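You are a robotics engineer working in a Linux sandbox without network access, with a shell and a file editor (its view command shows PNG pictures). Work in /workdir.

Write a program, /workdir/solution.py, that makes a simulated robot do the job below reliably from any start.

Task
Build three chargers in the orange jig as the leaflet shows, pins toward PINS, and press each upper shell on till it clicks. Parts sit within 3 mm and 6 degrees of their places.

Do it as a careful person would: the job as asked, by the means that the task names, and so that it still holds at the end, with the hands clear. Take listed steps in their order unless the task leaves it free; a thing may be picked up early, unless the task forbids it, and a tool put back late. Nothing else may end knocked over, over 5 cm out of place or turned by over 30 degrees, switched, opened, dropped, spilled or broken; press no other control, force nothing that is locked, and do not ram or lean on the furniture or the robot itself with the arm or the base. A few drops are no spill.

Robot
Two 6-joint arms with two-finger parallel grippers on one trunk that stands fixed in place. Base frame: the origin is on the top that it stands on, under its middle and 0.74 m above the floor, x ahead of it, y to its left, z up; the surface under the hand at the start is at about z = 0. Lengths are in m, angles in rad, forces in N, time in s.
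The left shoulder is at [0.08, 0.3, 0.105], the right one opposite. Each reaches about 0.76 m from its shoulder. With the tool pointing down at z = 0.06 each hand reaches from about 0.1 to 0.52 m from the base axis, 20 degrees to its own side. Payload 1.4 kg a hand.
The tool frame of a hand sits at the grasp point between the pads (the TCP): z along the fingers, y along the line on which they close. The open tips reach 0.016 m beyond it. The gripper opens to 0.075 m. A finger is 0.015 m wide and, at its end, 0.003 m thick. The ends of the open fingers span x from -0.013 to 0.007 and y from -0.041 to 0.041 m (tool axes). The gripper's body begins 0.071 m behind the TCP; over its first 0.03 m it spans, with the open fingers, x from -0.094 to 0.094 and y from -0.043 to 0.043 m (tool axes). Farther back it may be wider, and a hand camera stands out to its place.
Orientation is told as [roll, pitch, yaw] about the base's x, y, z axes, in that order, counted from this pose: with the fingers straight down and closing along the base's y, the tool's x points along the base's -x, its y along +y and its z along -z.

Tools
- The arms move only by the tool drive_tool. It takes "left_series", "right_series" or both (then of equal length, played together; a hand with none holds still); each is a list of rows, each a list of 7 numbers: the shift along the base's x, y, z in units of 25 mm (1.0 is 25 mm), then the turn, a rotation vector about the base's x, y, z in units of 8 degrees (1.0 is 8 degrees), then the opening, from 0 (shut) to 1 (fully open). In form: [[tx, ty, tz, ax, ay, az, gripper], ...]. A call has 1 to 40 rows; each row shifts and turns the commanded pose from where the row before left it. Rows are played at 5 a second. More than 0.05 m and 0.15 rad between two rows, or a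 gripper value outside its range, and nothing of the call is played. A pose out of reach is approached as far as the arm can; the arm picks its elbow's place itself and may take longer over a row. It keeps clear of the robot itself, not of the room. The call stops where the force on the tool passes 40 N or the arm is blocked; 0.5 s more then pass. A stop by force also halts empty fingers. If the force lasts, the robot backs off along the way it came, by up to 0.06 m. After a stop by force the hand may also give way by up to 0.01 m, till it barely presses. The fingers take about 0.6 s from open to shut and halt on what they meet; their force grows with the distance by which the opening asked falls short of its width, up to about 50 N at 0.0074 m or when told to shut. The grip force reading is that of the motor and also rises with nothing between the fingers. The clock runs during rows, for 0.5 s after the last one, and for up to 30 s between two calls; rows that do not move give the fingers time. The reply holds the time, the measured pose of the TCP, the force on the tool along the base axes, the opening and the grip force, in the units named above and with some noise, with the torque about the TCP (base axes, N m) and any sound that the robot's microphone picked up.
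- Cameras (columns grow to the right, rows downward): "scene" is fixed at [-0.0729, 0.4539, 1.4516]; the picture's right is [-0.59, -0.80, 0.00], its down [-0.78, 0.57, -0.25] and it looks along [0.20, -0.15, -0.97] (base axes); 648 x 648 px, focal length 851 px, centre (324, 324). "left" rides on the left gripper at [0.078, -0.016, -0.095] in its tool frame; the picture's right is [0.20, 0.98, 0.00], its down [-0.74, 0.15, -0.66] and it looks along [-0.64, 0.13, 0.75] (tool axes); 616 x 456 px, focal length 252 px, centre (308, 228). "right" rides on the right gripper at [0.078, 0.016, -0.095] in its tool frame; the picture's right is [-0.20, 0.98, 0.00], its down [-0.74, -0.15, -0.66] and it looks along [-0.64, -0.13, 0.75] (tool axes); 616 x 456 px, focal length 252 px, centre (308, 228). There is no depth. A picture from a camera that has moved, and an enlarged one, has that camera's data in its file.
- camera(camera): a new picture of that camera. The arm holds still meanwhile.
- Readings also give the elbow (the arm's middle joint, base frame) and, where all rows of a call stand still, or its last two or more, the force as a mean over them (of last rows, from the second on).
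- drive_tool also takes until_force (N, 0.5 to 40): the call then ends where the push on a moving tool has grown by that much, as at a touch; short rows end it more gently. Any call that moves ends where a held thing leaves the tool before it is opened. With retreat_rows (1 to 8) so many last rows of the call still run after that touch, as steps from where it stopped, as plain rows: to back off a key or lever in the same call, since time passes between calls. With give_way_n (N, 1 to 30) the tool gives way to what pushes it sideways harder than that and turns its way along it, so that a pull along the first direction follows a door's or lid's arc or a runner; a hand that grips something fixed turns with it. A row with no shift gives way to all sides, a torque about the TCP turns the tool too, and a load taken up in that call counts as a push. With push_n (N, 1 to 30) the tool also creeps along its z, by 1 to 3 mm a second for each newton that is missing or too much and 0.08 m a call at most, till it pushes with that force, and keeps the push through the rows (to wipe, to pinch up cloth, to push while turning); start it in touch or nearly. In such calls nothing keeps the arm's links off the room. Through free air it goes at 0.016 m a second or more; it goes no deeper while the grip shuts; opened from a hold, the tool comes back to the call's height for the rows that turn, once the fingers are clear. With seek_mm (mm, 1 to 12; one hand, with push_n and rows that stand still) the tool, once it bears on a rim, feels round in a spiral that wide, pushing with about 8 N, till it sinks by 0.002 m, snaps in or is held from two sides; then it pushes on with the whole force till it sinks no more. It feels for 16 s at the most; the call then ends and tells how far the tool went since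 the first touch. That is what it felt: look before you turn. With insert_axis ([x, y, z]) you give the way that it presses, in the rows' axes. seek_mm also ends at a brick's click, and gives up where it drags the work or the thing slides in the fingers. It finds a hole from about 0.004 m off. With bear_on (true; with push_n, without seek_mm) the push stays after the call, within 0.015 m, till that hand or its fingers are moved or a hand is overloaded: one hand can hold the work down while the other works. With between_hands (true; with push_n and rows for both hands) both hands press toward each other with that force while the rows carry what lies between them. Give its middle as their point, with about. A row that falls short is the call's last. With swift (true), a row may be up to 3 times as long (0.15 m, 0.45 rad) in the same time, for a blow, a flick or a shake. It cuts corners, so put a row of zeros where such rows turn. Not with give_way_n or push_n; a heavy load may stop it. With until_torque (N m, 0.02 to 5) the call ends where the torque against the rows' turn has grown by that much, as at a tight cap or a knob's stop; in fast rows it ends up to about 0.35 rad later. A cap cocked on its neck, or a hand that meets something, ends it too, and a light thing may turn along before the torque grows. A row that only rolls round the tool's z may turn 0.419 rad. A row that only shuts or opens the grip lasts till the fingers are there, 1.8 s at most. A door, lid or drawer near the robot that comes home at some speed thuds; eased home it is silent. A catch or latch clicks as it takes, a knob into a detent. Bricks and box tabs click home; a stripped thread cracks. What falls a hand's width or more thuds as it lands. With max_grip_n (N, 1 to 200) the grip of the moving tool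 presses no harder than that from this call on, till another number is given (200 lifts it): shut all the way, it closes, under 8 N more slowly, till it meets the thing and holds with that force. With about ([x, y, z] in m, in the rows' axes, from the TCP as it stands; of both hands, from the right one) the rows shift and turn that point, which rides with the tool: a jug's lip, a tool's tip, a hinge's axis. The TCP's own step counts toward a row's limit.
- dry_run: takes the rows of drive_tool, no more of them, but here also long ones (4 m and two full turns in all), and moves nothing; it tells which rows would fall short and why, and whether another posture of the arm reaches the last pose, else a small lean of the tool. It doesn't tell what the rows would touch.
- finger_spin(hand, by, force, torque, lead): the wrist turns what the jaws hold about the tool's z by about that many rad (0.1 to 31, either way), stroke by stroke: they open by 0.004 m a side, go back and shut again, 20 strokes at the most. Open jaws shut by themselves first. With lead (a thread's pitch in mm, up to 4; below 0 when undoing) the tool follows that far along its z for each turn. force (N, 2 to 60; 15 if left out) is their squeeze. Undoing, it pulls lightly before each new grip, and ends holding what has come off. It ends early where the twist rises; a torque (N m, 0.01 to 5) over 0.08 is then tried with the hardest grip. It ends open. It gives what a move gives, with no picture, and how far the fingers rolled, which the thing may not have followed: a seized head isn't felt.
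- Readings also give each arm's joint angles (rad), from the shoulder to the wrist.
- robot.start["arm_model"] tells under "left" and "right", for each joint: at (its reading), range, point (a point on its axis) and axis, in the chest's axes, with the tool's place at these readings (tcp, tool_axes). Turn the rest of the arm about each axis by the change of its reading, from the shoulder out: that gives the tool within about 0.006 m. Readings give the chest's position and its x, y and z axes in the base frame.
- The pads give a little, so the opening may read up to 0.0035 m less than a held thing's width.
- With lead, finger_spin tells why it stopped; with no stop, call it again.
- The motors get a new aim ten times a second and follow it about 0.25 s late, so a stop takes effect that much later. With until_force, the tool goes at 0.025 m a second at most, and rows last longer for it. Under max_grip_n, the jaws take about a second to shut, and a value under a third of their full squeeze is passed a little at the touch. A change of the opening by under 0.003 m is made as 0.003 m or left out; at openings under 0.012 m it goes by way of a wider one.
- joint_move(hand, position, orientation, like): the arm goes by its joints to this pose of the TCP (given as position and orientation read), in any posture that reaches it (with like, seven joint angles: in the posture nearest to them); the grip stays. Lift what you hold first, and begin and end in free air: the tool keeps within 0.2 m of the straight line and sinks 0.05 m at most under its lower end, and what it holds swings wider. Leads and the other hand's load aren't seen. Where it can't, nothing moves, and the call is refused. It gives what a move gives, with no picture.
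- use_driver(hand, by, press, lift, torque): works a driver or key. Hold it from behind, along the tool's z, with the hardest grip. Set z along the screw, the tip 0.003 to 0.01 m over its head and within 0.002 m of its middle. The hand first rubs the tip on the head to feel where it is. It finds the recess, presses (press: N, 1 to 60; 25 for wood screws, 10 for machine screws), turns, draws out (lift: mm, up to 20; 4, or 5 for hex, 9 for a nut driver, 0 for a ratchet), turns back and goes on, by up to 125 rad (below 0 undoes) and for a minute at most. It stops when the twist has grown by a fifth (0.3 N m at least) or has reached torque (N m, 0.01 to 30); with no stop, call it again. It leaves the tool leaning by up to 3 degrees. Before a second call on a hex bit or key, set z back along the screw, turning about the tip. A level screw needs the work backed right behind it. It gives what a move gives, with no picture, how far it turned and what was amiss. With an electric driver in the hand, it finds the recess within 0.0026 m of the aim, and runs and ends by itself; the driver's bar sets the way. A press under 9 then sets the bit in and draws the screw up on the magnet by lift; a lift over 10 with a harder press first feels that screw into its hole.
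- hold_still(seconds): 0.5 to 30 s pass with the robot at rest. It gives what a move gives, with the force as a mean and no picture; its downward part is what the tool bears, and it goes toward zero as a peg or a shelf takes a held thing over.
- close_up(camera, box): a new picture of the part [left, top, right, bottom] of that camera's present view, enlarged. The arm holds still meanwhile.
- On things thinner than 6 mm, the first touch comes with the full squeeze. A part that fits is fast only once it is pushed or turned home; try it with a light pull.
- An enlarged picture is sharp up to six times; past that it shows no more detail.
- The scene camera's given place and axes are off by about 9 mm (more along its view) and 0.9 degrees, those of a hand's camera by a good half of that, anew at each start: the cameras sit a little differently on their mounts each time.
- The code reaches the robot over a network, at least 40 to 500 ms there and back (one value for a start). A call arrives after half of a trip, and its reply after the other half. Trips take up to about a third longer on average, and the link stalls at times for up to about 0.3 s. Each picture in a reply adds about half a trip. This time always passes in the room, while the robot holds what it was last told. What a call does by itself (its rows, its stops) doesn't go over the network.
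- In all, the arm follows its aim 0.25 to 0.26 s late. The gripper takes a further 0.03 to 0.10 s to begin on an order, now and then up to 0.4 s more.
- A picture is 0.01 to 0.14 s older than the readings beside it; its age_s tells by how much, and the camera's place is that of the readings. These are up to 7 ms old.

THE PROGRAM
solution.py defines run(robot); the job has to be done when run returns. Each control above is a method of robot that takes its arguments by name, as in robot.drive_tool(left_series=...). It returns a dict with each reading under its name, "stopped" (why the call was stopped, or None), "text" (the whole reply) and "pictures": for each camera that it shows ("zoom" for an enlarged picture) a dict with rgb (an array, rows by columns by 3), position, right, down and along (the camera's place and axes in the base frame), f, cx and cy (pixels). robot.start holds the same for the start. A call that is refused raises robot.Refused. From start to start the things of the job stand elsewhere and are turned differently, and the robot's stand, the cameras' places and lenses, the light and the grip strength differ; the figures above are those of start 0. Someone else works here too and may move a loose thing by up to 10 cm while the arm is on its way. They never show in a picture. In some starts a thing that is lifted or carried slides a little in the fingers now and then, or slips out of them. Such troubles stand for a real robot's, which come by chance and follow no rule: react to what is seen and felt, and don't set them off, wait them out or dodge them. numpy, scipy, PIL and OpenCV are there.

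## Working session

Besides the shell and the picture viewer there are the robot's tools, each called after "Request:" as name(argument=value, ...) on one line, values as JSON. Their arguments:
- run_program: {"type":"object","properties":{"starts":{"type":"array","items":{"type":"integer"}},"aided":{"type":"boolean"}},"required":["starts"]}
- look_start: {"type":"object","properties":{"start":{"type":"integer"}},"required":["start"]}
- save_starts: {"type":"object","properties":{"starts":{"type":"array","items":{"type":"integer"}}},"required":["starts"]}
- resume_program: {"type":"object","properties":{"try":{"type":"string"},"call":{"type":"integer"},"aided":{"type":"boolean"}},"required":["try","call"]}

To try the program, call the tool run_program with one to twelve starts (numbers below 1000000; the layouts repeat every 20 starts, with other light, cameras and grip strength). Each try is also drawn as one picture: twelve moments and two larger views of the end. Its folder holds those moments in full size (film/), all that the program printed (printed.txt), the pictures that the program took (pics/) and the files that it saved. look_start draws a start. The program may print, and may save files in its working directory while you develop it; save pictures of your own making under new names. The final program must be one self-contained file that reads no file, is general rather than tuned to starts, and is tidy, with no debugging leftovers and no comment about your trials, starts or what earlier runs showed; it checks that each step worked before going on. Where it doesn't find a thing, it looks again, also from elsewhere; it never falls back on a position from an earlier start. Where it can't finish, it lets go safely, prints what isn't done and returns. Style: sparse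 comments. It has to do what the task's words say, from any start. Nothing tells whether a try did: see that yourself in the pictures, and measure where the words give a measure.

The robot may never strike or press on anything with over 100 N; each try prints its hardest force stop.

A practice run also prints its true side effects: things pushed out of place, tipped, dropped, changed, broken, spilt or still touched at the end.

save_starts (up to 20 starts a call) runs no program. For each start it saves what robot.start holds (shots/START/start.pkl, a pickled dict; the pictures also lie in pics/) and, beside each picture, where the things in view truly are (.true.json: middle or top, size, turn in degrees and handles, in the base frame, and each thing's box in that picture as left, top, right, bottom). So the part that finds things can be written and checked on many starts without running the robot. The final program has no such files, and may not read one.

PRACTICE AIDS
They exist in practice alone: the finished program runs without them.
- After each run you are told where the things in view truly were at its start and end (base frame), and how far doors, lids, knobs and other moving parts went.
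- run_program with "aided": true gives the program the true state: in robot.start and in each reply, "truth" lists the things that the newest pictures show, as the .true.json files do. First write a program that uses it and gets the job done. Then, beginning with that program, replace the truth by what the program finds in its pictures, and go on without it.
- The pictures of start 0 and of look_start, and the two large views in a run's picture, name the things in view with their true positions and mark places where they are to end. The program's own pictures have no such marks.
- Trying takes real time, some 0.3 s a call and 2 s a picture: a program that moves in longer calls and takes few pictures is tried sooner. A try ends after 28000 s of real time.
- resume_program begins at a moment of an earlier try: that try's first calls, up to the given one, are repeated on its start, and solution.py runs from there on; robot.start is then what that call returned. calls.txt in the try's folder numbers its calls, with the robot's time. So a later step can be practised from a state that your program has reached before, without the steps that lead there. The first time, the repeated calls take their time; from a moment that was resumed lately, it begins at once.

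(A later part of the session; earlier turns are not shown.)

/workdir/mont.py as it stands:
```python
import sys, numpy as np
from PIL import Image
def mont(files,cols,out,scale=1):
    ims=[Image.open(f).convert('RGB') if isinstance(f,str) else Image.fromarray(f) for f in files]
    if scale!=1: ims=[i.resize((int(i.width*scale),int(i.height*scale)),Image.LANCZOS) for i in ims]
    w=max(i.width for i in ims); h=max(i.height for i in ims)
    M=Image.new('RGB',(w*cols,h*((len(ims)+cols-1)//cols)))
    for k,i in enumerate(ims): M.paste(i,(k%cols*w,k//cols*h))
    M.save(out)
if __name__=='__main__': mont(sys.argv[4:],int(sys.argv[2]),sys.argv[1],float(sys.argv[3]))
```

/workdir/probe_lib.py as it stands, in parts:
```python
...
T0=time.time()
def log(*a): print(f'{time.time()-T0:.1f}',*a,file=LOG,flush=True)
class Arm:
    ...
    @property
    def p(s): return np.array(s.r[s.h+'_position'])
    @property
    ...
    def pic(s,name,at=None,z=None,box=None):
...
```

View /workdir/tmp/b.png

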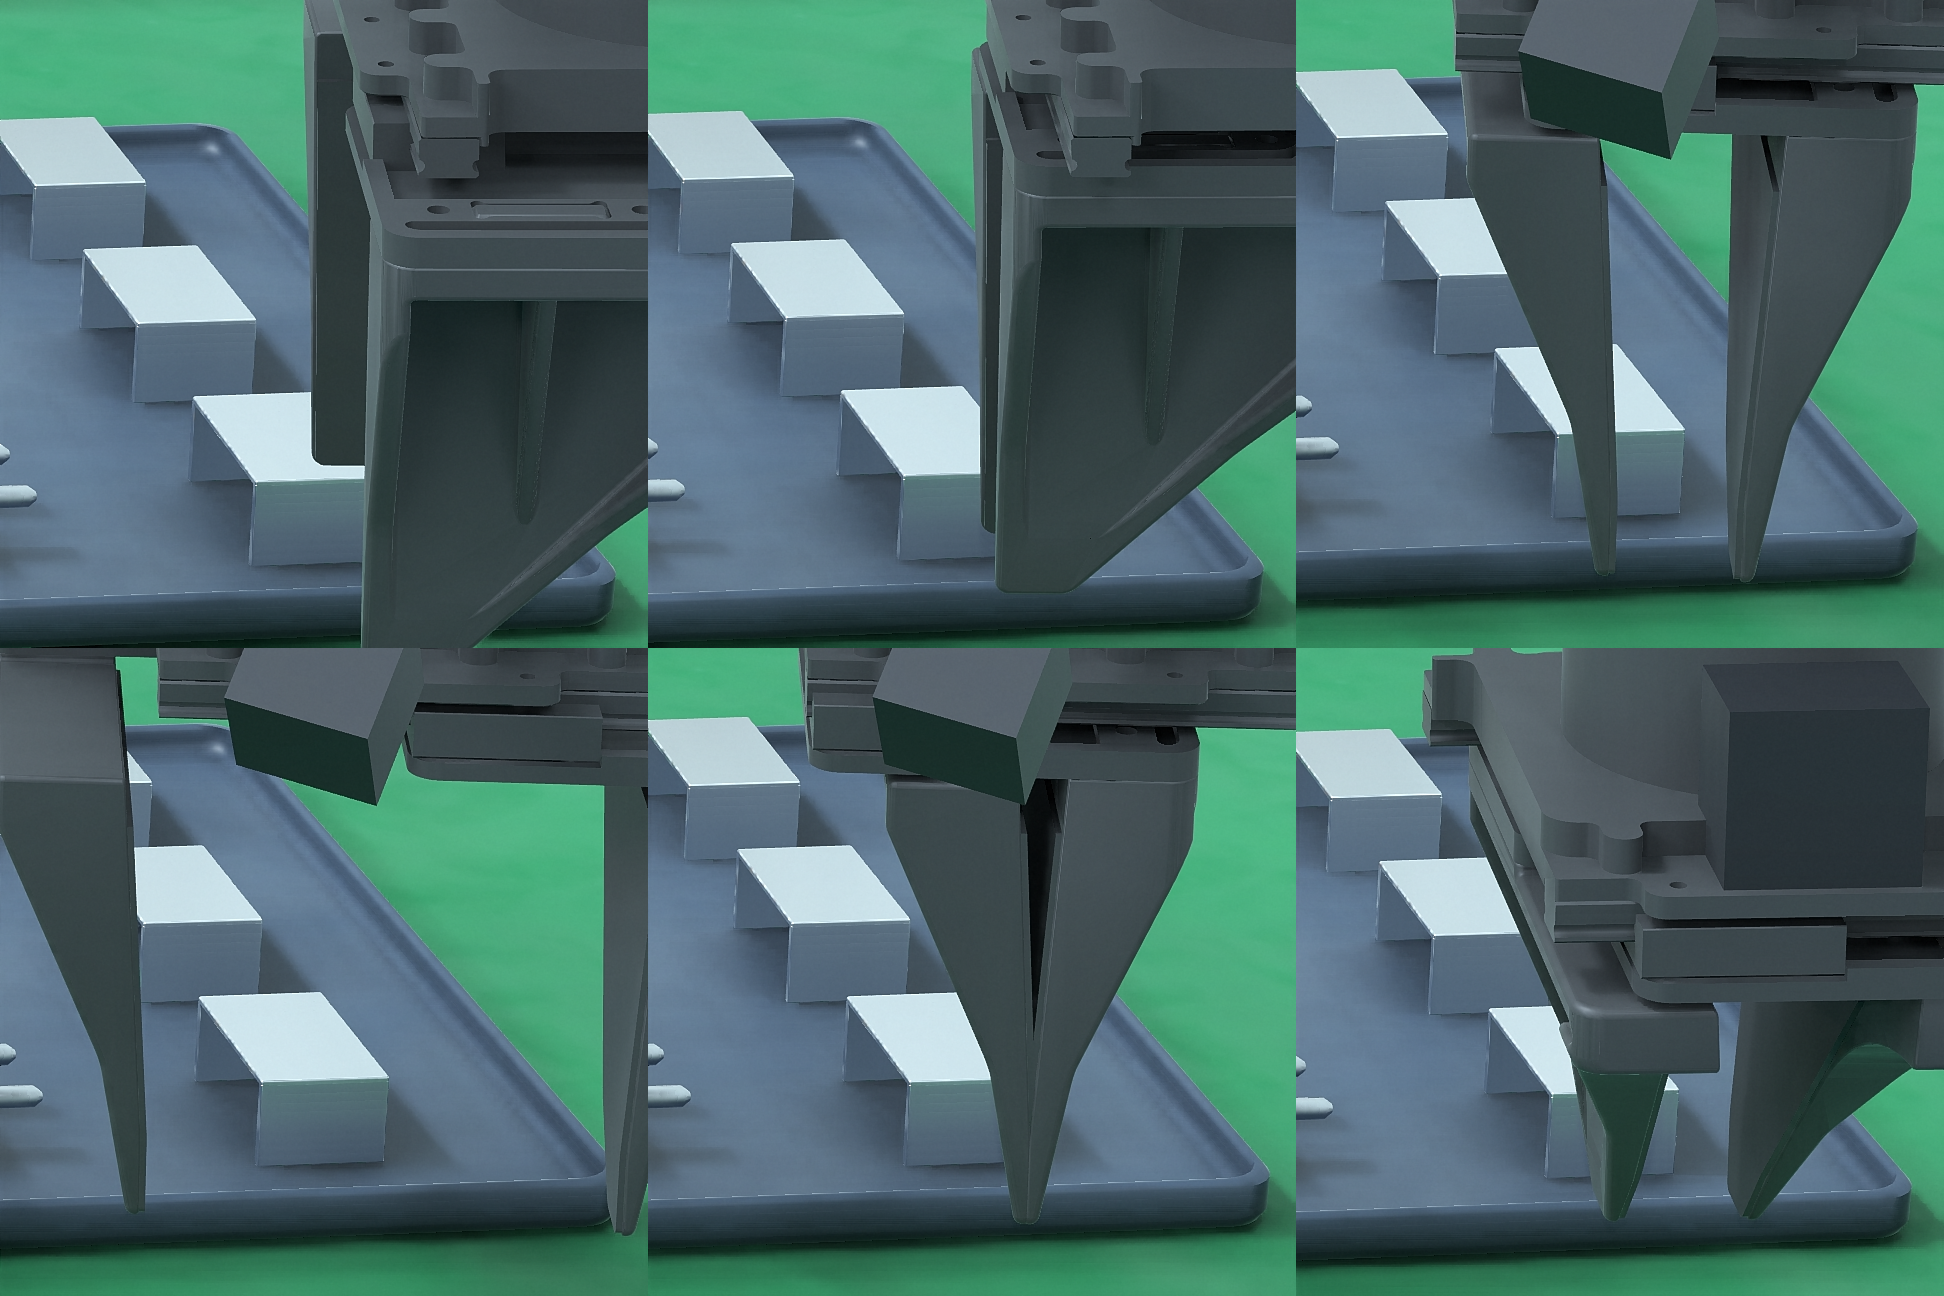

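```bash
cd /workdir; D=runs/007_start10; cut -c1-60 $D/log.txt | awk '{printf "%s ", $1} END {print ""}'; python3 mont.py tmp/a.png 3 1 $D/lopin_[012]_z.png $D/bo_[012]_z.png $D/jg_[345]_a.png
```

```text
1.9 6.5 12.0 16.8 21.6 26.7 35.2 41.8 49.2 51.7 57.5 63.3 68.8 75.0 82.0 88.8 91.3 96.0 101.9 108.2 112.9 119.8 127.5 133.3 
```

View /workdir/tmp/a.png

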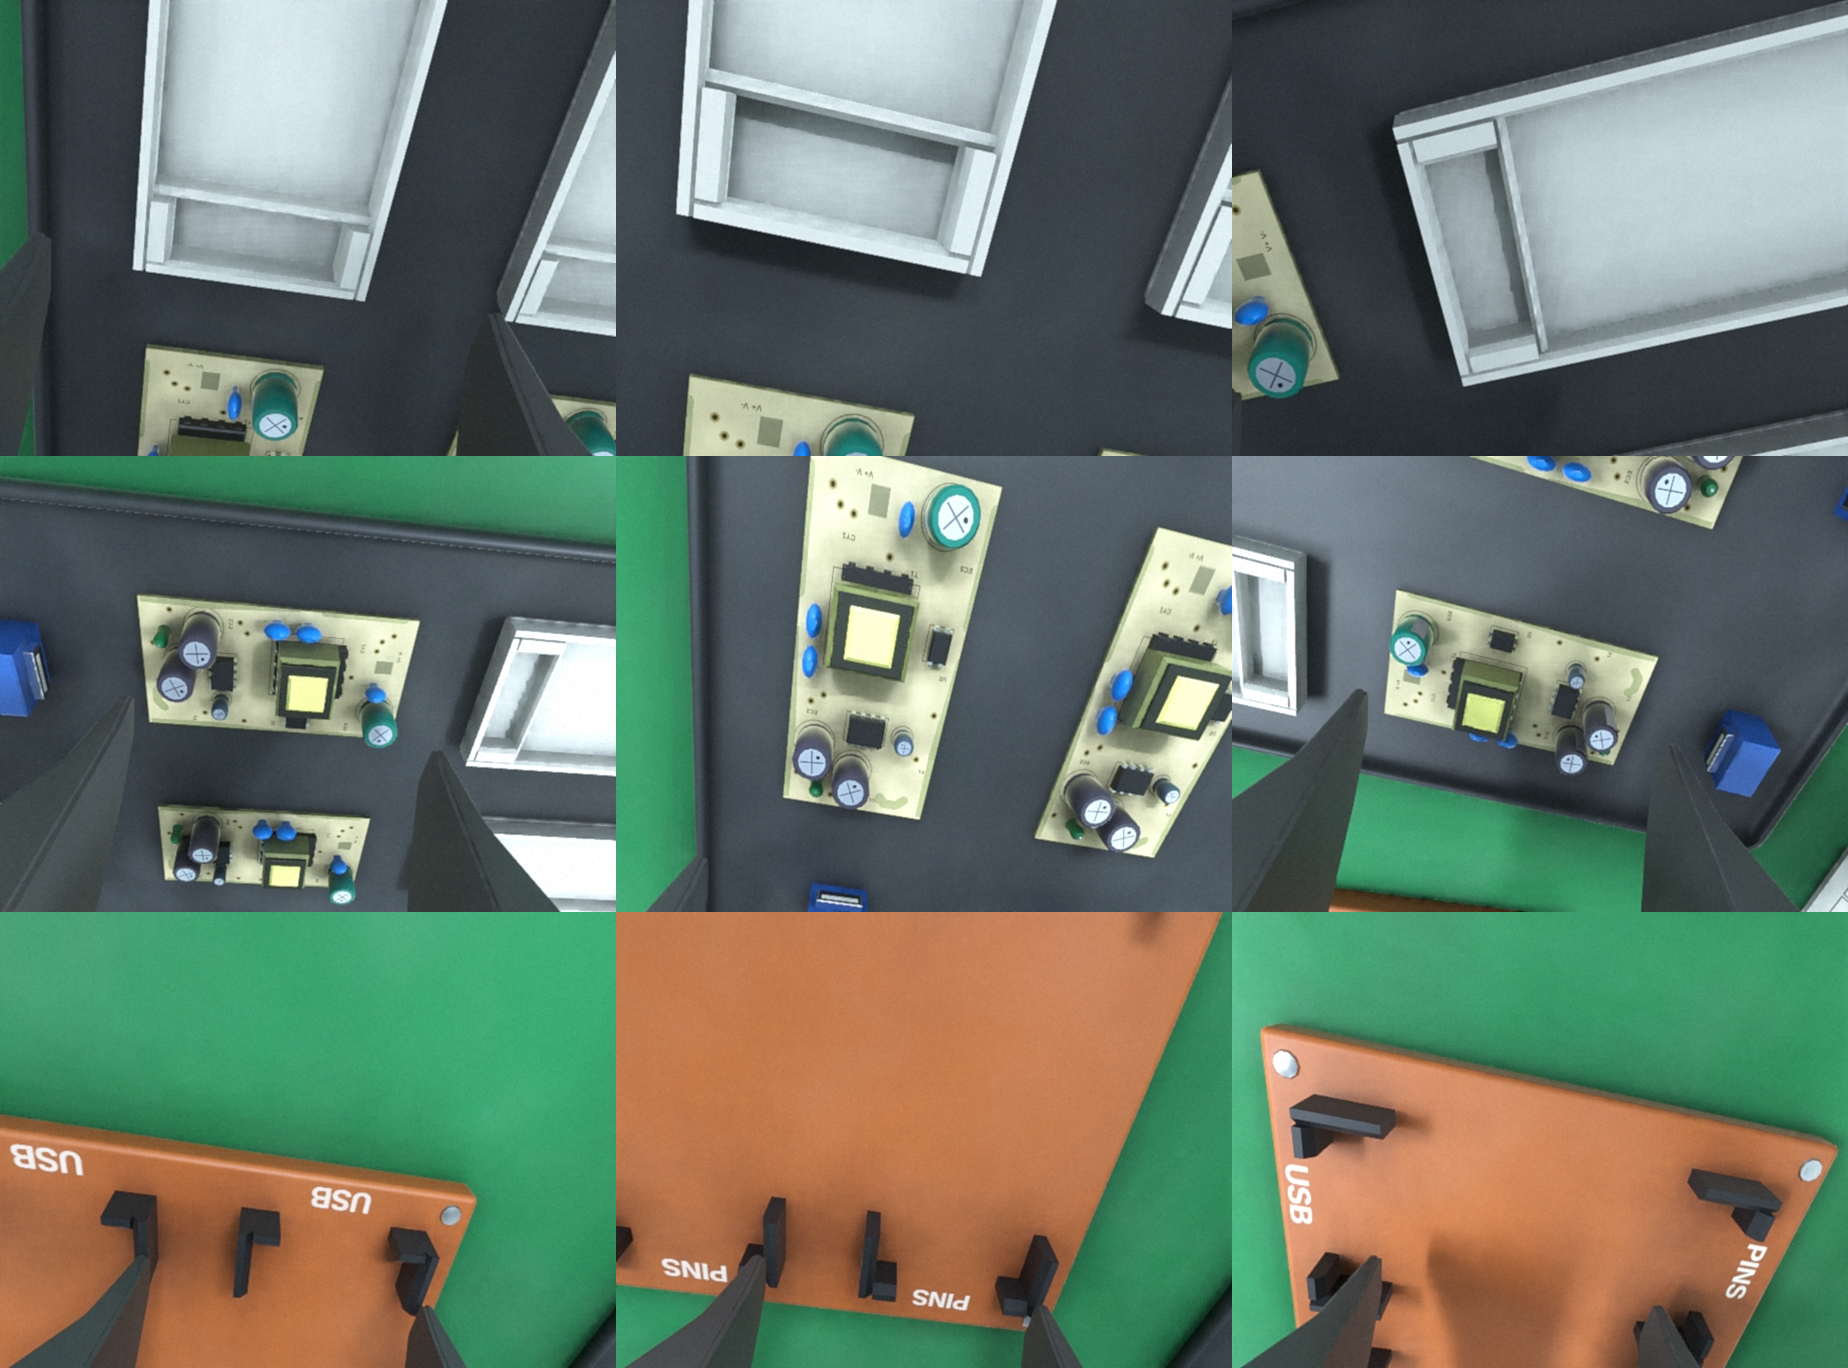

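```bash
cd /workdir; cat > vis.py <<'EOF'
import itertools

import cv2
import numpy as np
from scipy.spatial import ConvexHull
from scipy.spatial.transform import Rotation as Rot

# Lengths are in mm throughout; poses are 4 x 4 matrices.


def pose(p=(0, 0, 0), turn=(0, 0, 0)):
    T = np.eye(4)
    T[:3, :3] = Rot.from_rotvec(turn).as_matrix()
    T[:3, 3] = p
    return T


def flat(x, y, z, yaw):
    return pose((x, y, z), (0, 0, yaw))


def inv(T):
    M = np.eye(4)
    M[:3, :3] = T[:3, :3].T
    M[:3, 3] = -T[:3, :3].T @ T[:3, 3]
    return M


def put(T, pts):
    return np.asarray(pts, float) @ T[:3, :3].T + T[:3, 3]


def twist(T):
    return np.r_[T[:3, 3], Rot.from_matrix(T[:3, :3]).as_rotvec()]


def yaw_of(T):
    return float(np.arctan2(T[1, 0] - T[0, 1], T[0, 0] + T[1, 1]))


def wrap(a):
    return (a + np.pi) % (2 * np.pi) - np.pi


def unit(v):
    return v / (np.linalg.norm(v, axis=-1, keepdims=True) + 1e-12)


def box(xs, ys, zs):
    return list(itertools.product(xs, ys, zs))


class Solid:
    """A convex piece with its rough colours; `bevel` is how far its edges are broken."""

    def __init__(self, pts, top, side=None, bevel=0.0, track=True):
        pts = np.array(pts, float)
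        hull = ConvexHull(pts)
        self.pts = pts[hull.vertices]
        self.planes = hull.equations[np.unique(hull.equations.round(4) + 0.0, axis=0, return_index=True)[1]]
        up = np.clip(self.planes[:, 2:3], 0, 1)
        side = 0.6 * np.array(top) if side is None else np.array(side)
        self.colours = up * np.array(top) + (1 - up) * side
        on = np.abs(self.pts @ self.planes[:, :3].T + self.planes[:, 3]) < 0.01
        self.edges = []
        for a, b in itertools.combinations(range(len(self.planes)), 2):
            ends = self.pts[on[:, a] & on[:, b]]
            if track and len(ends) == 2:
                self.edges.append(np.r_[ends[0], ends[1], self.planes[a, :3], self.planes[b, :3], bevel])


class Shape:
    def __init__(self, solids):
        self.solids = solids
        self.pts = np.vstack([s.pts for s in solids])
        self.edges = np.array([e for s in solids for e in s.edges]).reshape(-1, 13)
        self.centre = (self.pts.min(0) + self.pts.max(0)) / 2
        self.balls = np.array([np.r_[s.pts.mean(0), np.linalg.norm(s.pts - s.pts.mean(0), axis=1).max()]
                               for s in solids])

    def cast(self, eye, rays):
        """Depth, colour and normal of what each unit ray hits first."""
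        depth = np.full(len(rays), np.inf)
        colour, normal = np.zeros((2, len(rays), 3))
        to = self.balls[:, :3] - eye
        near = (to ** 2).sum(1) - np.maximum(rays @ to.T, 0) ** 2 < self.balls[:, 3] ** 2
        for s, some in zip(self.solids, near.T):
            i = np.flatnonzero(some)
            if not len(i):
                continue
            slope = rays[i] @ s.planes[:, :3].T
            slope[np.abs(slope) < 1e-9] = 1e-9
            t = -(s.planes[:, :3] @ eye + s.planes[:, 3]) / slope
            enter = np.where(slope < 0, t, -np.inf)
            face = enter.argmax(1)
            first = enter.max(1)
            hit = (first < np.where(slope > 0, t, np.inf).min(1)) & (first > 0) & (first < depth[i])
            i, face = i[hit], face[hit]
            depth[i], colour[i], normal[i] = first[hit], s.colours[face], s.planes[face, :3]
        return depth, colour, normal


class Picture:
    def __init__(self, raw):
        self.rgb = np.asarray(raw["rgb"])
        self.smooth = cv2.GaussianBlur(self.rgb.astype(np.float32), (0, 0), 0.7)
        self.f = raw["f"]
        self.centre = np.array([raw["cx"], raw["cy"]]) - 0.5
        self.size = np.array(self.rgb.shape[1::-1])
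        self.told = np.eye(4)
        self.told[:3, :3] = Rot.from_matrix(np.column_stack([raw["right"], raw["down"], raw["along"]])).as_matrix()
        self.told[:3, 3] = np.array(raw["position"]) * 1000

    def project(self, pts):
        return self.f * pts[..., :2] / np.maximum(pts[..., 2:], 1e-3) + self.centre

    def rays(self, uv):
        return unit(np.concatenate([(uv - self.centre) / self.f, np.ones(uv.shape[:-1] + (1,))], -1))

    def inside(self, uv, margin=0):
        return ((uv >= margin) & (uv <= self.size - 1 - margin)).all(-1)

    def sample(self, uv):
        return cv2.remap(self.smooth, uv.astype(np.float32), None, cv2.INTER_LINEAR, borderMode=cv2.BORDER_REPLICATE)


def tone(rgb):
    return np.log(np.maximum(rgb, 0) + 20.0)


TABLE = (45, 125, 70)


def trace(scene, rays):
    """Rays from the camera through a scene of (shape, pose in the camera's frame)."""
    depth = np.full(len(rays), 1e4)
    colour = np.tile(np.array(TABLE, float), (len(rays), 1))
    owner = np.full(len(rays), -1)
    for k, (shape, T) in enumerate(scene):
        d, c, _ = shape.cast(inv(T)[:3, 3], rays @ T[:3, :3])
        hit = d < depth
        depth[hit], colour[hit], owner[hit] = d[hit], c[hit], k
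    return depth, colour, owner


def edge_points(pic, shape, T, gap):
    """Points along the edges that face the camera, their pixels and their normals in the picture."""
    E = shape.edges
    eye = inv(T)[:3, 3]
    a, b, n1, n2, bevel = E[:, :3], E[:, 3:6], E[:, 6:9], E[:, 9:12], E[:, 12:]
    f1, f2 = ((eye - a) * n1).sum(1), ((eye - a) * n2).sum(1)
    reach = np.linalg.norm(np.cross(unit(b - a), eye - a), axis=1)
    seen = (np.maximum(f1, f2) > 0) & (put(T, a)[:, 2] > 10) & (put(T, b)[:, 2] > 10)
    # A broken edge shows at its outer line against the background, else at its lower line.
    inward = np.where(np.minimum(f1, f2) > 0.05 * reach, n1[:, 2] > n2[:, 2], np.abs(f1) > np.abs(f2))
    shift = -bevel * np.where(inward[:, None], n1, n2)
    a, b = (a + shift)[seen], (b + shift)[seen]
    along = pic.project(put(T, b)) - pic.project(put(T, a))
    count = np.minimum((np.linalg.norm(along, axis=1) - 3) // gap, 150).astype(int).clip(0)
    edge = np.repeat(np.arange(len(a)), count)
    t = (np.arange(len(edge)) - np.repeat(np.cumsum(count) - count, count) + 0.7) / (count[edge] + 0.4)
    pts = a[edge] + t[:, None] * (b - a)[edge]
    uv = pic.project(put(T, pts))
    keep = pic.inside(uv, 4)
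    return pts[keep], uv[keep], unit(along[edge])[keep] @ [[0, 1], [-1, 0]], edge[keep]


def visible_edges(pic, scene, k, gap=6):
    """The edge points of item k that show, with the step in tone that is expected across each."""
    shape, T = scene[k]
    pts, uv, normal, edge = edge_points(pic, shape, T, gap)
    far = np.linalg.norm(put(T, pts), axis=1)
    aside = 1.2 + 0.5 * pic.f / far[:, None]
    depth, colour, owner = trace(scene, pic.rays(np.vstack([uv - aside * normal, uv + aside * normal])))
    depth, colour, owner = depth.reshape(2, -1), colour.reshape(2, -1, 3), owner.reshape(2, -1)
    slack = 1.5 + 4 * aside[:, 0] * far / pic.f
    mine = ((owner == k) & (np.abs(depth - far) < slack)).any(0) & (depth.min(0) > far - slack)
    step = tone(colour[1]) - tone(colour[0])
    keep = mine & (np.linalg.norm(step, axis=1) > 0.3)
    return pts[keep], uv[keep], normal[keep], step[keep], edge[keep]


def edge_profiles(pic, uv, normal, step, reach):
    """How strongly the picture shows the expected step at each offset along the normals."""
    offsets = np.arange(-reach - 1.5, reach + 1.6, 0.5)
    line = uv[:, None] + offsets[:, None] * normal[:, None]
    along = (normal @ [[0, 1], [-1, 0]])[:, None]
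    colour = sum(pic.sample(line + s * along) for s in (-2.2, -0.7, 0.7, 2.2)) / 4
    before, after = colour[:, :-4], colour[:, 4:]
    scale = (before + after) / 2 + 20
    way = unit(step)[:, None]
    change = (after - before) / scale
    strength = (change * way).sum(2)
    strength = np.minimum(strength, 2 * strength - 0.5 * np.linalg.norm(change, axis=2))
    return offsets[2:-2], strength, ((after - before) * way).sum(2)


def edge_hits(pic, uv, normal, step, reach, most=3):
    """Up to `most` offsets per point at which such a step peaks, and their quality (0 to 1)."""
    offsets, strength, slope = edge_profiles(pic, uv, normal, step, reach)
    left, mid, right = slope[:, :-2], slope[:, 1:-1], slope[:, 2:]
    peak = (mid > left) & (mid >= right) & (mid > 3)
    size = np.linalg.norm(step, axis=1)[:, None]
    quality = np.where(peak, strength[:, 1:-1] / (0.12 + 0.2 * size), 0).clip(0)
    at = offsets[1:-1] + 0.25 * (left - right) / np.where(peak, left - 2 * mid + right, -1)
    best = np.argsort(-quality, axis=1)[:, :most]
    quality = np.take_along_axis(quality, best, 1)
    quality = quality / np.maximum(quality[:, :1], 1)
    return np.take_along_axis(at, best, 1), np.where(quality > 0.15, quality, 0)
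EOF
cat > dev.py <<'EOF'
from vis import *
import pickle
from PIL import Image
from mont import mont
np.set_printoptions(precision=3,suppress=True,linewidth=170)
def load(f):
    raw=pickle.load(open(f,'rb')); p=Picture(raw); p.raw=raw; return p
def rectify(pic,T,xr,yr,z,s=8,grid=5):
    xs=np.arange(xr[0],xr[1],1/s); ys=np.arange(yr[1],yr[0],-1/s)
    X,Y=np.meshgrid(xs,ys); uv=pic.project(put(T,np.stack([X,Y,np.full_like(X,z)],-1)))
    im=cv2.remap(pic.rgb,uv.astype(np.float32),None,cv2.INTER_CUBIC)
    if grid:
        o=im.copy()
        for x in np.arange(np.ceil(xr[0]/grid)*grid,xr[1],grid):
            u=int(round((x-xr[0])*s)); cv2.line(o,(u,0),(u,len(ys)),(255,0,0),1); cv2.putText(im,f'{x:.0f}',(u+1,10),0,0.35,(255,255,0),1)
        for y in np.arange(np.ceil(yr[0]/grid)*grid,yr[1],grid):
            v=int(round((yr[1]-y)*s)); cv2.line(o,(0,v),(len(xs),v),(255,0,0),1); cv2.putText(im,f'{y:.0f}',(0,v-1),0,0.35,(255,255,0),1)
        im=cv2.addWeighted(im,0.7,o,0.3,0)
    return im
def pnp(pic,obj,px,T0):
    from scipy.optimize import least_squares
    f=lambda x:(pic.project(put(T0@pose(x[:3],x[3:]),obj))-np.array(px)).ravel()
    r=least_squares(f,np.zeros(6),x_scale=[1,1,1,.01,.01,.01]); return T0@pose(r.x[:3],r.x[3:]),np.abs(r.fun).max()
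def overlay(pic,scene,s=1,ks=None,gap=5,wire=False,gamma=1):
    im=cv2.resize(pic.rgb,None,fx=s,fy=s,interpolation=cv2.INTER_CUBIC)
    if gamma!=1: im=(255*(im/255.)**gamma).astype(np.uint8)
    for k in (range(len(scene)) if ks is None else ks):
        if not len(scene[k][0].edges): continue
        if wire:
            uv=edge_points(pic,*scene[k],gap)[1]; ok=np.ones(len(uv),bool)
        else:
            pts,uv,n,st,e=visible_edges(pic,scene,k,gap)
            if not len(uv): continue
            at,q=edge_hits(pic,uv,n,st,2); ok=((np.abs(at)<1.0)&(q>0)).any(1)
        for u,o in zip(uv,ok):
            cv2.circle(im,tuple(int(round(v*16)) for v in ((u+.5)*s-.5)),14,(0,255,255) if o else (255,0,0),-1,cv2.LINE_AA,4)
    return im
EOF
python3 - <<'EOF'
from dev import *
p=load('runs/005_start9/scene_jig.pkl')
T=inv(p.told)@flat(290,60,0,0)
im=rectify(p,T,(-100,100),(-140,140),10,s=4.5,grid=10)
Image.fromarray(im).save('tmp/a.png')
EOF
```

```text
(no output)
```

View /workdir/tmp/a.png

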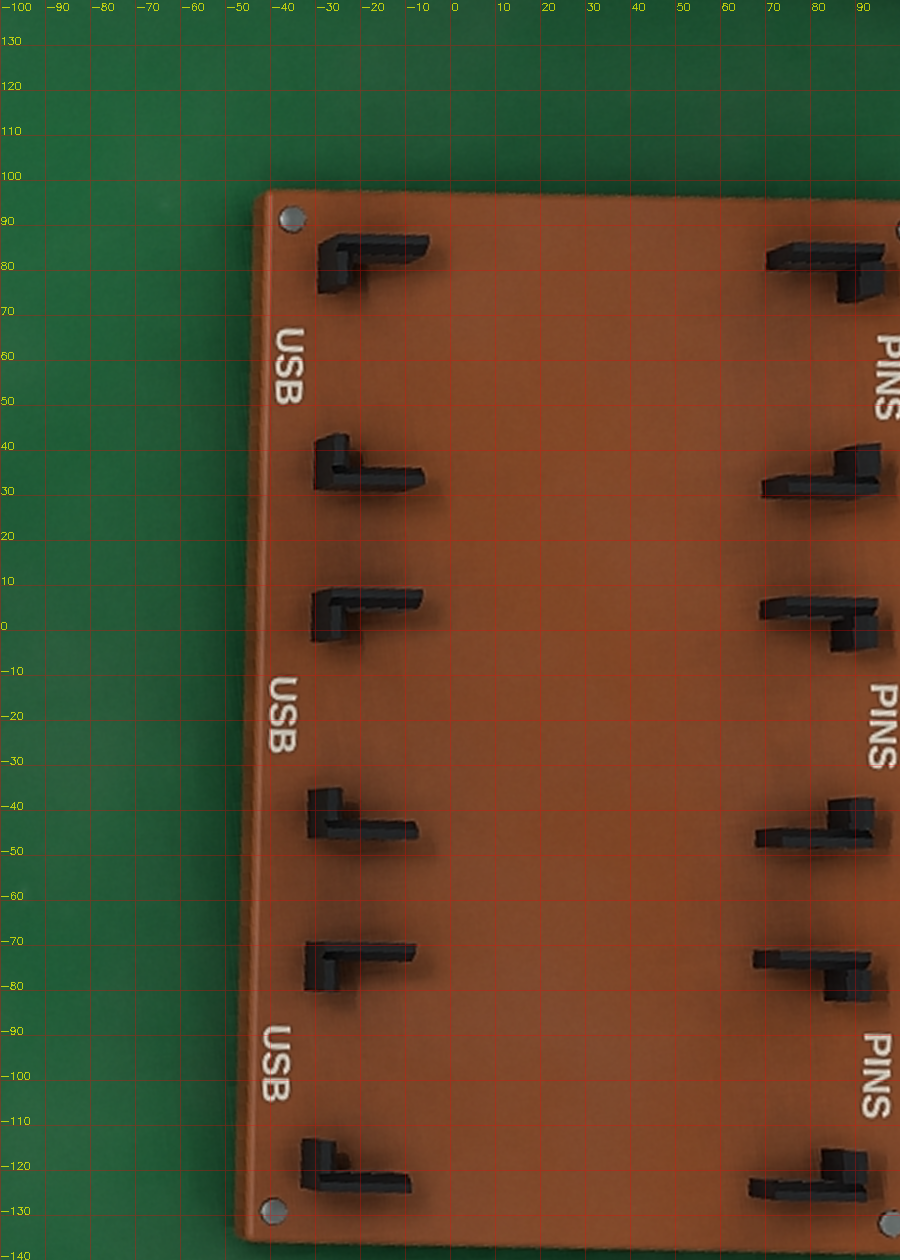

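```bash
cd /workdir; cat >> vis.py <<'EOF'


class Match:
    """The edge points of one item in one picture, with the steps found near them."""

    def __init__(self, pic, scene, k, reach, gap=6):
        self.pic = pic
        self.pts, self.uv, self.normal, step, self.edge = visible_edges(pic, scene, k, gap)
        self.at, self.quality = np.zeros((2, len(self.uv), 1))
        if len(self.uv):
            self.at, self.quality = edge_hits(pic, self.uv, self.normal, step, reach)
        # The errors along one edge are alike, so a long edge counts for less than its points.
        self.worth = np.minimum(1, (4 / np.bincount(self.edge)[self.edge]) ** 0.5)

    def moved(self, T):
        return ((self.pic.project(put(T, self.pts)) - self.uv) * self.normal).sum(1)

    def pull(self, T, blur):
        miss = self.at - self.moved(T)[:, None]
        like = self.quality * np.exp(-0.5 * (miss / blur) ** 2)
        total = like.sum(1)
        return (like * miss).sum(1) / (total + 1e-9), self.worth * total / (total + 0.15)

    def found(self, T, within=1.2):
        near = np.abs(self.at - self.moved(T)[:, None]) < within
        return np.minimum(1, 2 * (self.quality * near).max(1))


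def fit(pics, model, x, prior, tracked, reaches=(8, 3), gap=6):
    """Fits the numbers x so that the edges of model(x), a list of (shape, pose), lie on those pictured.

    Returns x, its covariance, and per tracked item the share of its edge points that were found and their count.
    """
    x = np.array(x, float)
    for reach in reaches:
        scene = model(x)
        matches = [(k, Match(p, scene, k, reach, gap)) for p in pics for k in tracked]
        matches = [(k, m) for k, m in matches if len(m.uv)]
        nudged = [model(x + 1e-4 * d) for d in np.eye(len(x))]
        slopes = [np.column_stack([m.moved(s[k][1]) for s in nudged]) / 1e-4 for k, m in matches]
        for blur in np.geomspace(0.6 * reach, max(0.6, 0.2 * reach), 7):
            scene = model(x)
            r = prior(x)
            P = np.column_stack([prior(x + 1e-4 * d) - r for d in np.eye(len(x))]) / 1e-4
            H, g = P.T @ P + 1e-6 * np.eye(len(x)), -P.T @ r
            for (k, m), J in zip(matches, slopes):
                miss, weight = m.pull(scene[k][1], blur)
                weight = weight / blur ** 2
                H, g = H + J.T @ (J * weight[:, None]), g + J.T @ (weight * miss)
            x = x + np.linalg.solve(H, g)
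    scene = model(x)
    shares = {}
    for k in tracked:
        found = np.concatenate([m.found(scene[k][1]) for j, m in matches if j == k] + [[]])
        shares[k] = (float(found.sum() / max(len(found), 1)), len(found))
    return x, np.linalg.inv(H), shares


def step_maps(pic, blur):
    """The picture's tone gradients at two scales of tolerance."""
    img = tone(cv2.GaussianBlur(pic.smooth, (0, 0), blur))
    k = blur * 2.5 / 8
    return np.dstack([cv2.Sobel(img, cv2.CV_32F, 1, 0) * k, cv2.Sobel(img, cv2.CV_32F, 0, 1) * k])


def score_poses(pic, maps, edges, poses):
    """How well the given edge points fit the picture under each of many poses (0 to 1)."""
    pts, _, normal, step, _ = edges
    size = np.linalg.norm(step, axis=1)
    probe = (normal[:, :, None] * (step / size[:, None])[:, None]).reshape(-1, 6) / (0.12 + 0.2 * size[:, None])
    scores = []
    for part in np.array_split(poses, len(poses) // 1000 + 1):
        uv = pic.project(pts @ part[:, :3, :3].transpose(0, 2, 1) + part[:, None, :3, 3])
        ok = pic.inside(uv)
        i = np.rint(uv * ok[..., None]).astype(int)
        seen = np.einsum("nkc,kc->nk", maps[i[..., 1], i[..., 0]], probe.astype(np.float32))
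        scores.append((np.tanh(seen) * ok).mean(1))
    return np.concatenate(scores)
EOF
cat > calib.py <<'EOF'
from dev import *
def coarse(pic,shape,T,ang=0.12,extra=[],roll=0.08,zs=(1,)):
    # search camera rotation
    ed=visible_edges(pic,[(shape,T)]+extra,0,10)
    st=3/pic.f*max(1,pic.f/400); maps=step_maps(pic,2.0*max(1,pic.f/400))
    a=np.arange(-ang,ang+1e-9,st); c=put(T,shape.centre); P=[]
    for r in np.linspace(-roll,roll,7):
      for z in zs:
        T1=pose(c*z)@pose(turn=unit(c)*r)@pose(-c)@T
        g=np.array([(i,j,0) for i in a for j in a]); M=np.tile(np.eye(4),(len(g),1,1)); M[:,:3,:3]=Rot.from_rotvec(g).as_matrix(); P.append(M@T1)
    P=np.concatenate(P); s=score_poses(pic,maps,ed,P); return P[s.argmax()],s.max()
def fit1(pic,shape,T,reaches=(10,6,3,2),extra=[],sig=(20,20,20,.2,.2,.2)):
    C=pose(shape.centre)
    mod=lambda x:[(shape,T@C@pose(x[:3],x[3:])@inv(C))]+extra
    x,cov,sh=fit([pic],mod,np.zeros(6),lambda x:x/np.array(sig),[0],reaches)
    return mod(x)[0][1],sh[0]
def fitdims(views,make,par,free,reaches=(4,3,2,2),extra=lambda p:[]):
    par=dict(par); Ts=[v[1] for v in views]; n=len(free)
    for reach in reaches:
        S=make(par); Ss=[make({**par,k:par[k]+0.01}) for k in free]
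        E=S.edges; dE=[]
        for s in Ss:
            F=np.vstack([s.edges,s.edges[:,[3,4,5,0,1,2,6,7,8,9,10,11,12]]])
            j=np.linalg.norm(E[:,None,:6]-F[None,:,:6],axis=2).argmin(1); dE.append((F[j,:6]-E[:,:6])/0.01)
        Ms=[]
        for (pic,_),T in zip(views,Ts):
            m=Match(pic,[(S,T)]+extra(pic),0,reach,5)
            a,b=E[:,:3],E[:,3:6]; d=b-a
            t=np.clip(((m.pts[:,None]-a)*d).sum(2)/(d*d).sum(1),0,1); dist=np.linalg.norm(a+t[...,None]*d-m.pts[:,None],axis=2)
            tan=pic.project(put(T,b))-pic.project(put(T,a)); dist+=5*np.abs(m.normal@unit(tan).T)
            e=dist.argmin(1); t=t[np.arange(len(e)),e][:,None]
            J=np.zeros((len(e),n+6*len(views))); i=len(Ms)
            for k in range(n):
                dp=dE[k][e,:3]*(1-t)+dE[k][e,3:]*t
                J[:,k]=((pic.project(put(T,m.pts+dp*1e-3))-m.uv)*m.normal).sum(1)/1e-3
            for k in range(6):
                x=np.zeros(6); x[k]=1e-5; J[:,n+6*i+k]=m.moved(T@pose(x[:3],x[3:]))/1e-5
            Ms.append((m,J))
        x=np.zeros(n+6*len(views))
        for blur in np.geomspace(.6*reach,.6,8):
            H=np.eye(len(x))*1e-2; g=np.zeros(len(x)); rs=[]
            for m,J in Ms:
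                miss=m.at-(J@x)[:,None]; like=m.quality*np.exp(-.5*(miss/blur)**2); tot=like.sum(1)
                r=(like*miss).sum(1)/(tot+1e-9); w=m.worth*tot/(tot+.15)/blur**2
                H+=J.T@(J*w[:,None]); g+=J.T@(w*r); rs.append((np.sqrt((w*r*r).sum()/w.sum()),(tot>.2).mean()))
            x+=np.linalg.solve(H,g)
        for k,f in enumerate(free): par[f]+=x[k]
        Ts=[T@pose(x[n+6*i:n+6*i+3],x[n+6*i+3:n+6*i+6]) for i,T in enumerate(Ts)]
    sd=np.sqrt(np.diag(np.linalg.inv(H)))
    print(' '.join(f'{f}={par[f]:.2f}({sd[k]:.2f})' for k,f in enumerate(free))); print('rms/share',' '.join(f'{a:.2f}/{b:.2f}' for a,b in rs))
    return par,[(v[0],T) for v,T in zip(views,Ts)]
def truthT(pic,name,i=0,T=None):
    t=[t for t in (T or pic.raw['truth']) if t['name']==name][i]
    return inv(pic.told)@flat(t['centre'][0]*1000,t['centre'][1]*1000,4,np.radians(t['yaw']+90))
EOF
cat > c_jig.py <<'EOF'
from calib import *
OR=(200,100,50); BK=(40,40,42)
def make(p):
    S=[Solid(box((-p['PX'],p['PX']),(-p['PY'],p['PY']),(-p['PZ'],0)),OR,bevel=0.5)]
    for b in (-1,0,1):
        for sx in (-1,1):
            for sy in (-1,1):
                prof=[(0,0),(p['t'],0),(p['t'],p['h']),(p['cw'],p['h']),(0,p['h']-p['ch'])]
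                S.append(Solid([(sx*x,b*p['pitch']+sy*(p['iy']+u),z) for u,z in prof for x in (p['sx0'],p['sx1'])],BK,(25,25,27)))
                S.append(Solid([(sx*(p['ix']+u),b*p['pitch']+sy*y,z) for u,z in prof for y in (p['ey0'],p['ey1'])],BK,(25,25,27)))
    return Shape(S)
par=dict(PX=73,PY=116,PZ=10,t=4,h=16,cw=2,ch=4,pitch=77,iy=24,ix=56.5,sx0=39.5,sx1=60.5,ey0=16.5,ey1=24.1)
if __name__=='__main__':
    S=make(par); views=[]
    J9=flat(319,40,10,-0.02)
    for f in ['scene_jig','jig_0_full','jig_1_full','jig_2_full','jig_0_z','jig_1_z','jig_2_z']:
        p=load(f'runs/005_start9/{f}.pkl'); T=inv(p.told)@J9
        if f.endswith('_z'): T=views[int(f[4])+1][1]
        else: T,s=coarse(p,S,T,ang=0.02 if 'scene' in f else .12,zs=(.94,1,1.06))
        T,sh=fit1(p,S,T); print(f,sh,twist(inv(J9)@p.told@T)); views.append((p,T))
    par,views=fitdims(views,make,par,[k for k in par if k not in('pitch',)],reaches=(6,4,3,2,2))
    pickle.dump((par,[v[1] for v in views]),open('tmp/jig.pkl','wb'))
    S=make(par); mont([overlay(views[i][0],[(S,views[i][1])],1.5,gamma=.6) for i in (1,4,5,6)],2,'tmp/a.png')
EOF
time python3 c_jig.py
```

```text
scene_jig (0.7722836580084191, 518) [-1.152 -0.091  8.293 -0.02  -0.037 -0.004]
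jig_0_full (0.613669415503383, 436) [-4.947  6.838  6.101  0.044 -0.035  0.044]
jig_1_full (0.659519037210768, 320) [-9.987  5.659  8.188  0.032 -0.036  0.043]
jig_2_full (0.46358890111819634, 299) [-13.565   7.164   6.756   0.002  -0.013   0.032]
jig_0_z (0.3314934873458783, 590) [-6.374  8.005  9.104  0.003 -0.025  0.034]
jig_1_z (0.33501098595986695, 422) [-10.074   5.75    6.556   0.014  -0.018   0.051]
jig_2_z (0.3660770724394258, 468) [-14.07    5.177   7.301  -0.041  -0.083   0.045]
PX=71.09(0.03) PY=116.00(0.05) PZ=11.16(0.26) t=4.05(0.02) h=15.65(0.04) cw=1.46(0.03) ch=3.10(0.09) iy=23.13(0.02) ix=55.30(0.03) sx0=39.53(0.03) sx1=59.31(0.04) ey0=16.26(0.02) ey1=23.23(0.07)
rms/share 0.63/0.60 0.30/0.84 0.33/0.78 0.37/0.68 0.30/0.81 0.36/0.65 0.38/0.68
real	0m4.690s
user	0m5.138s
sys	0m0.329s
```

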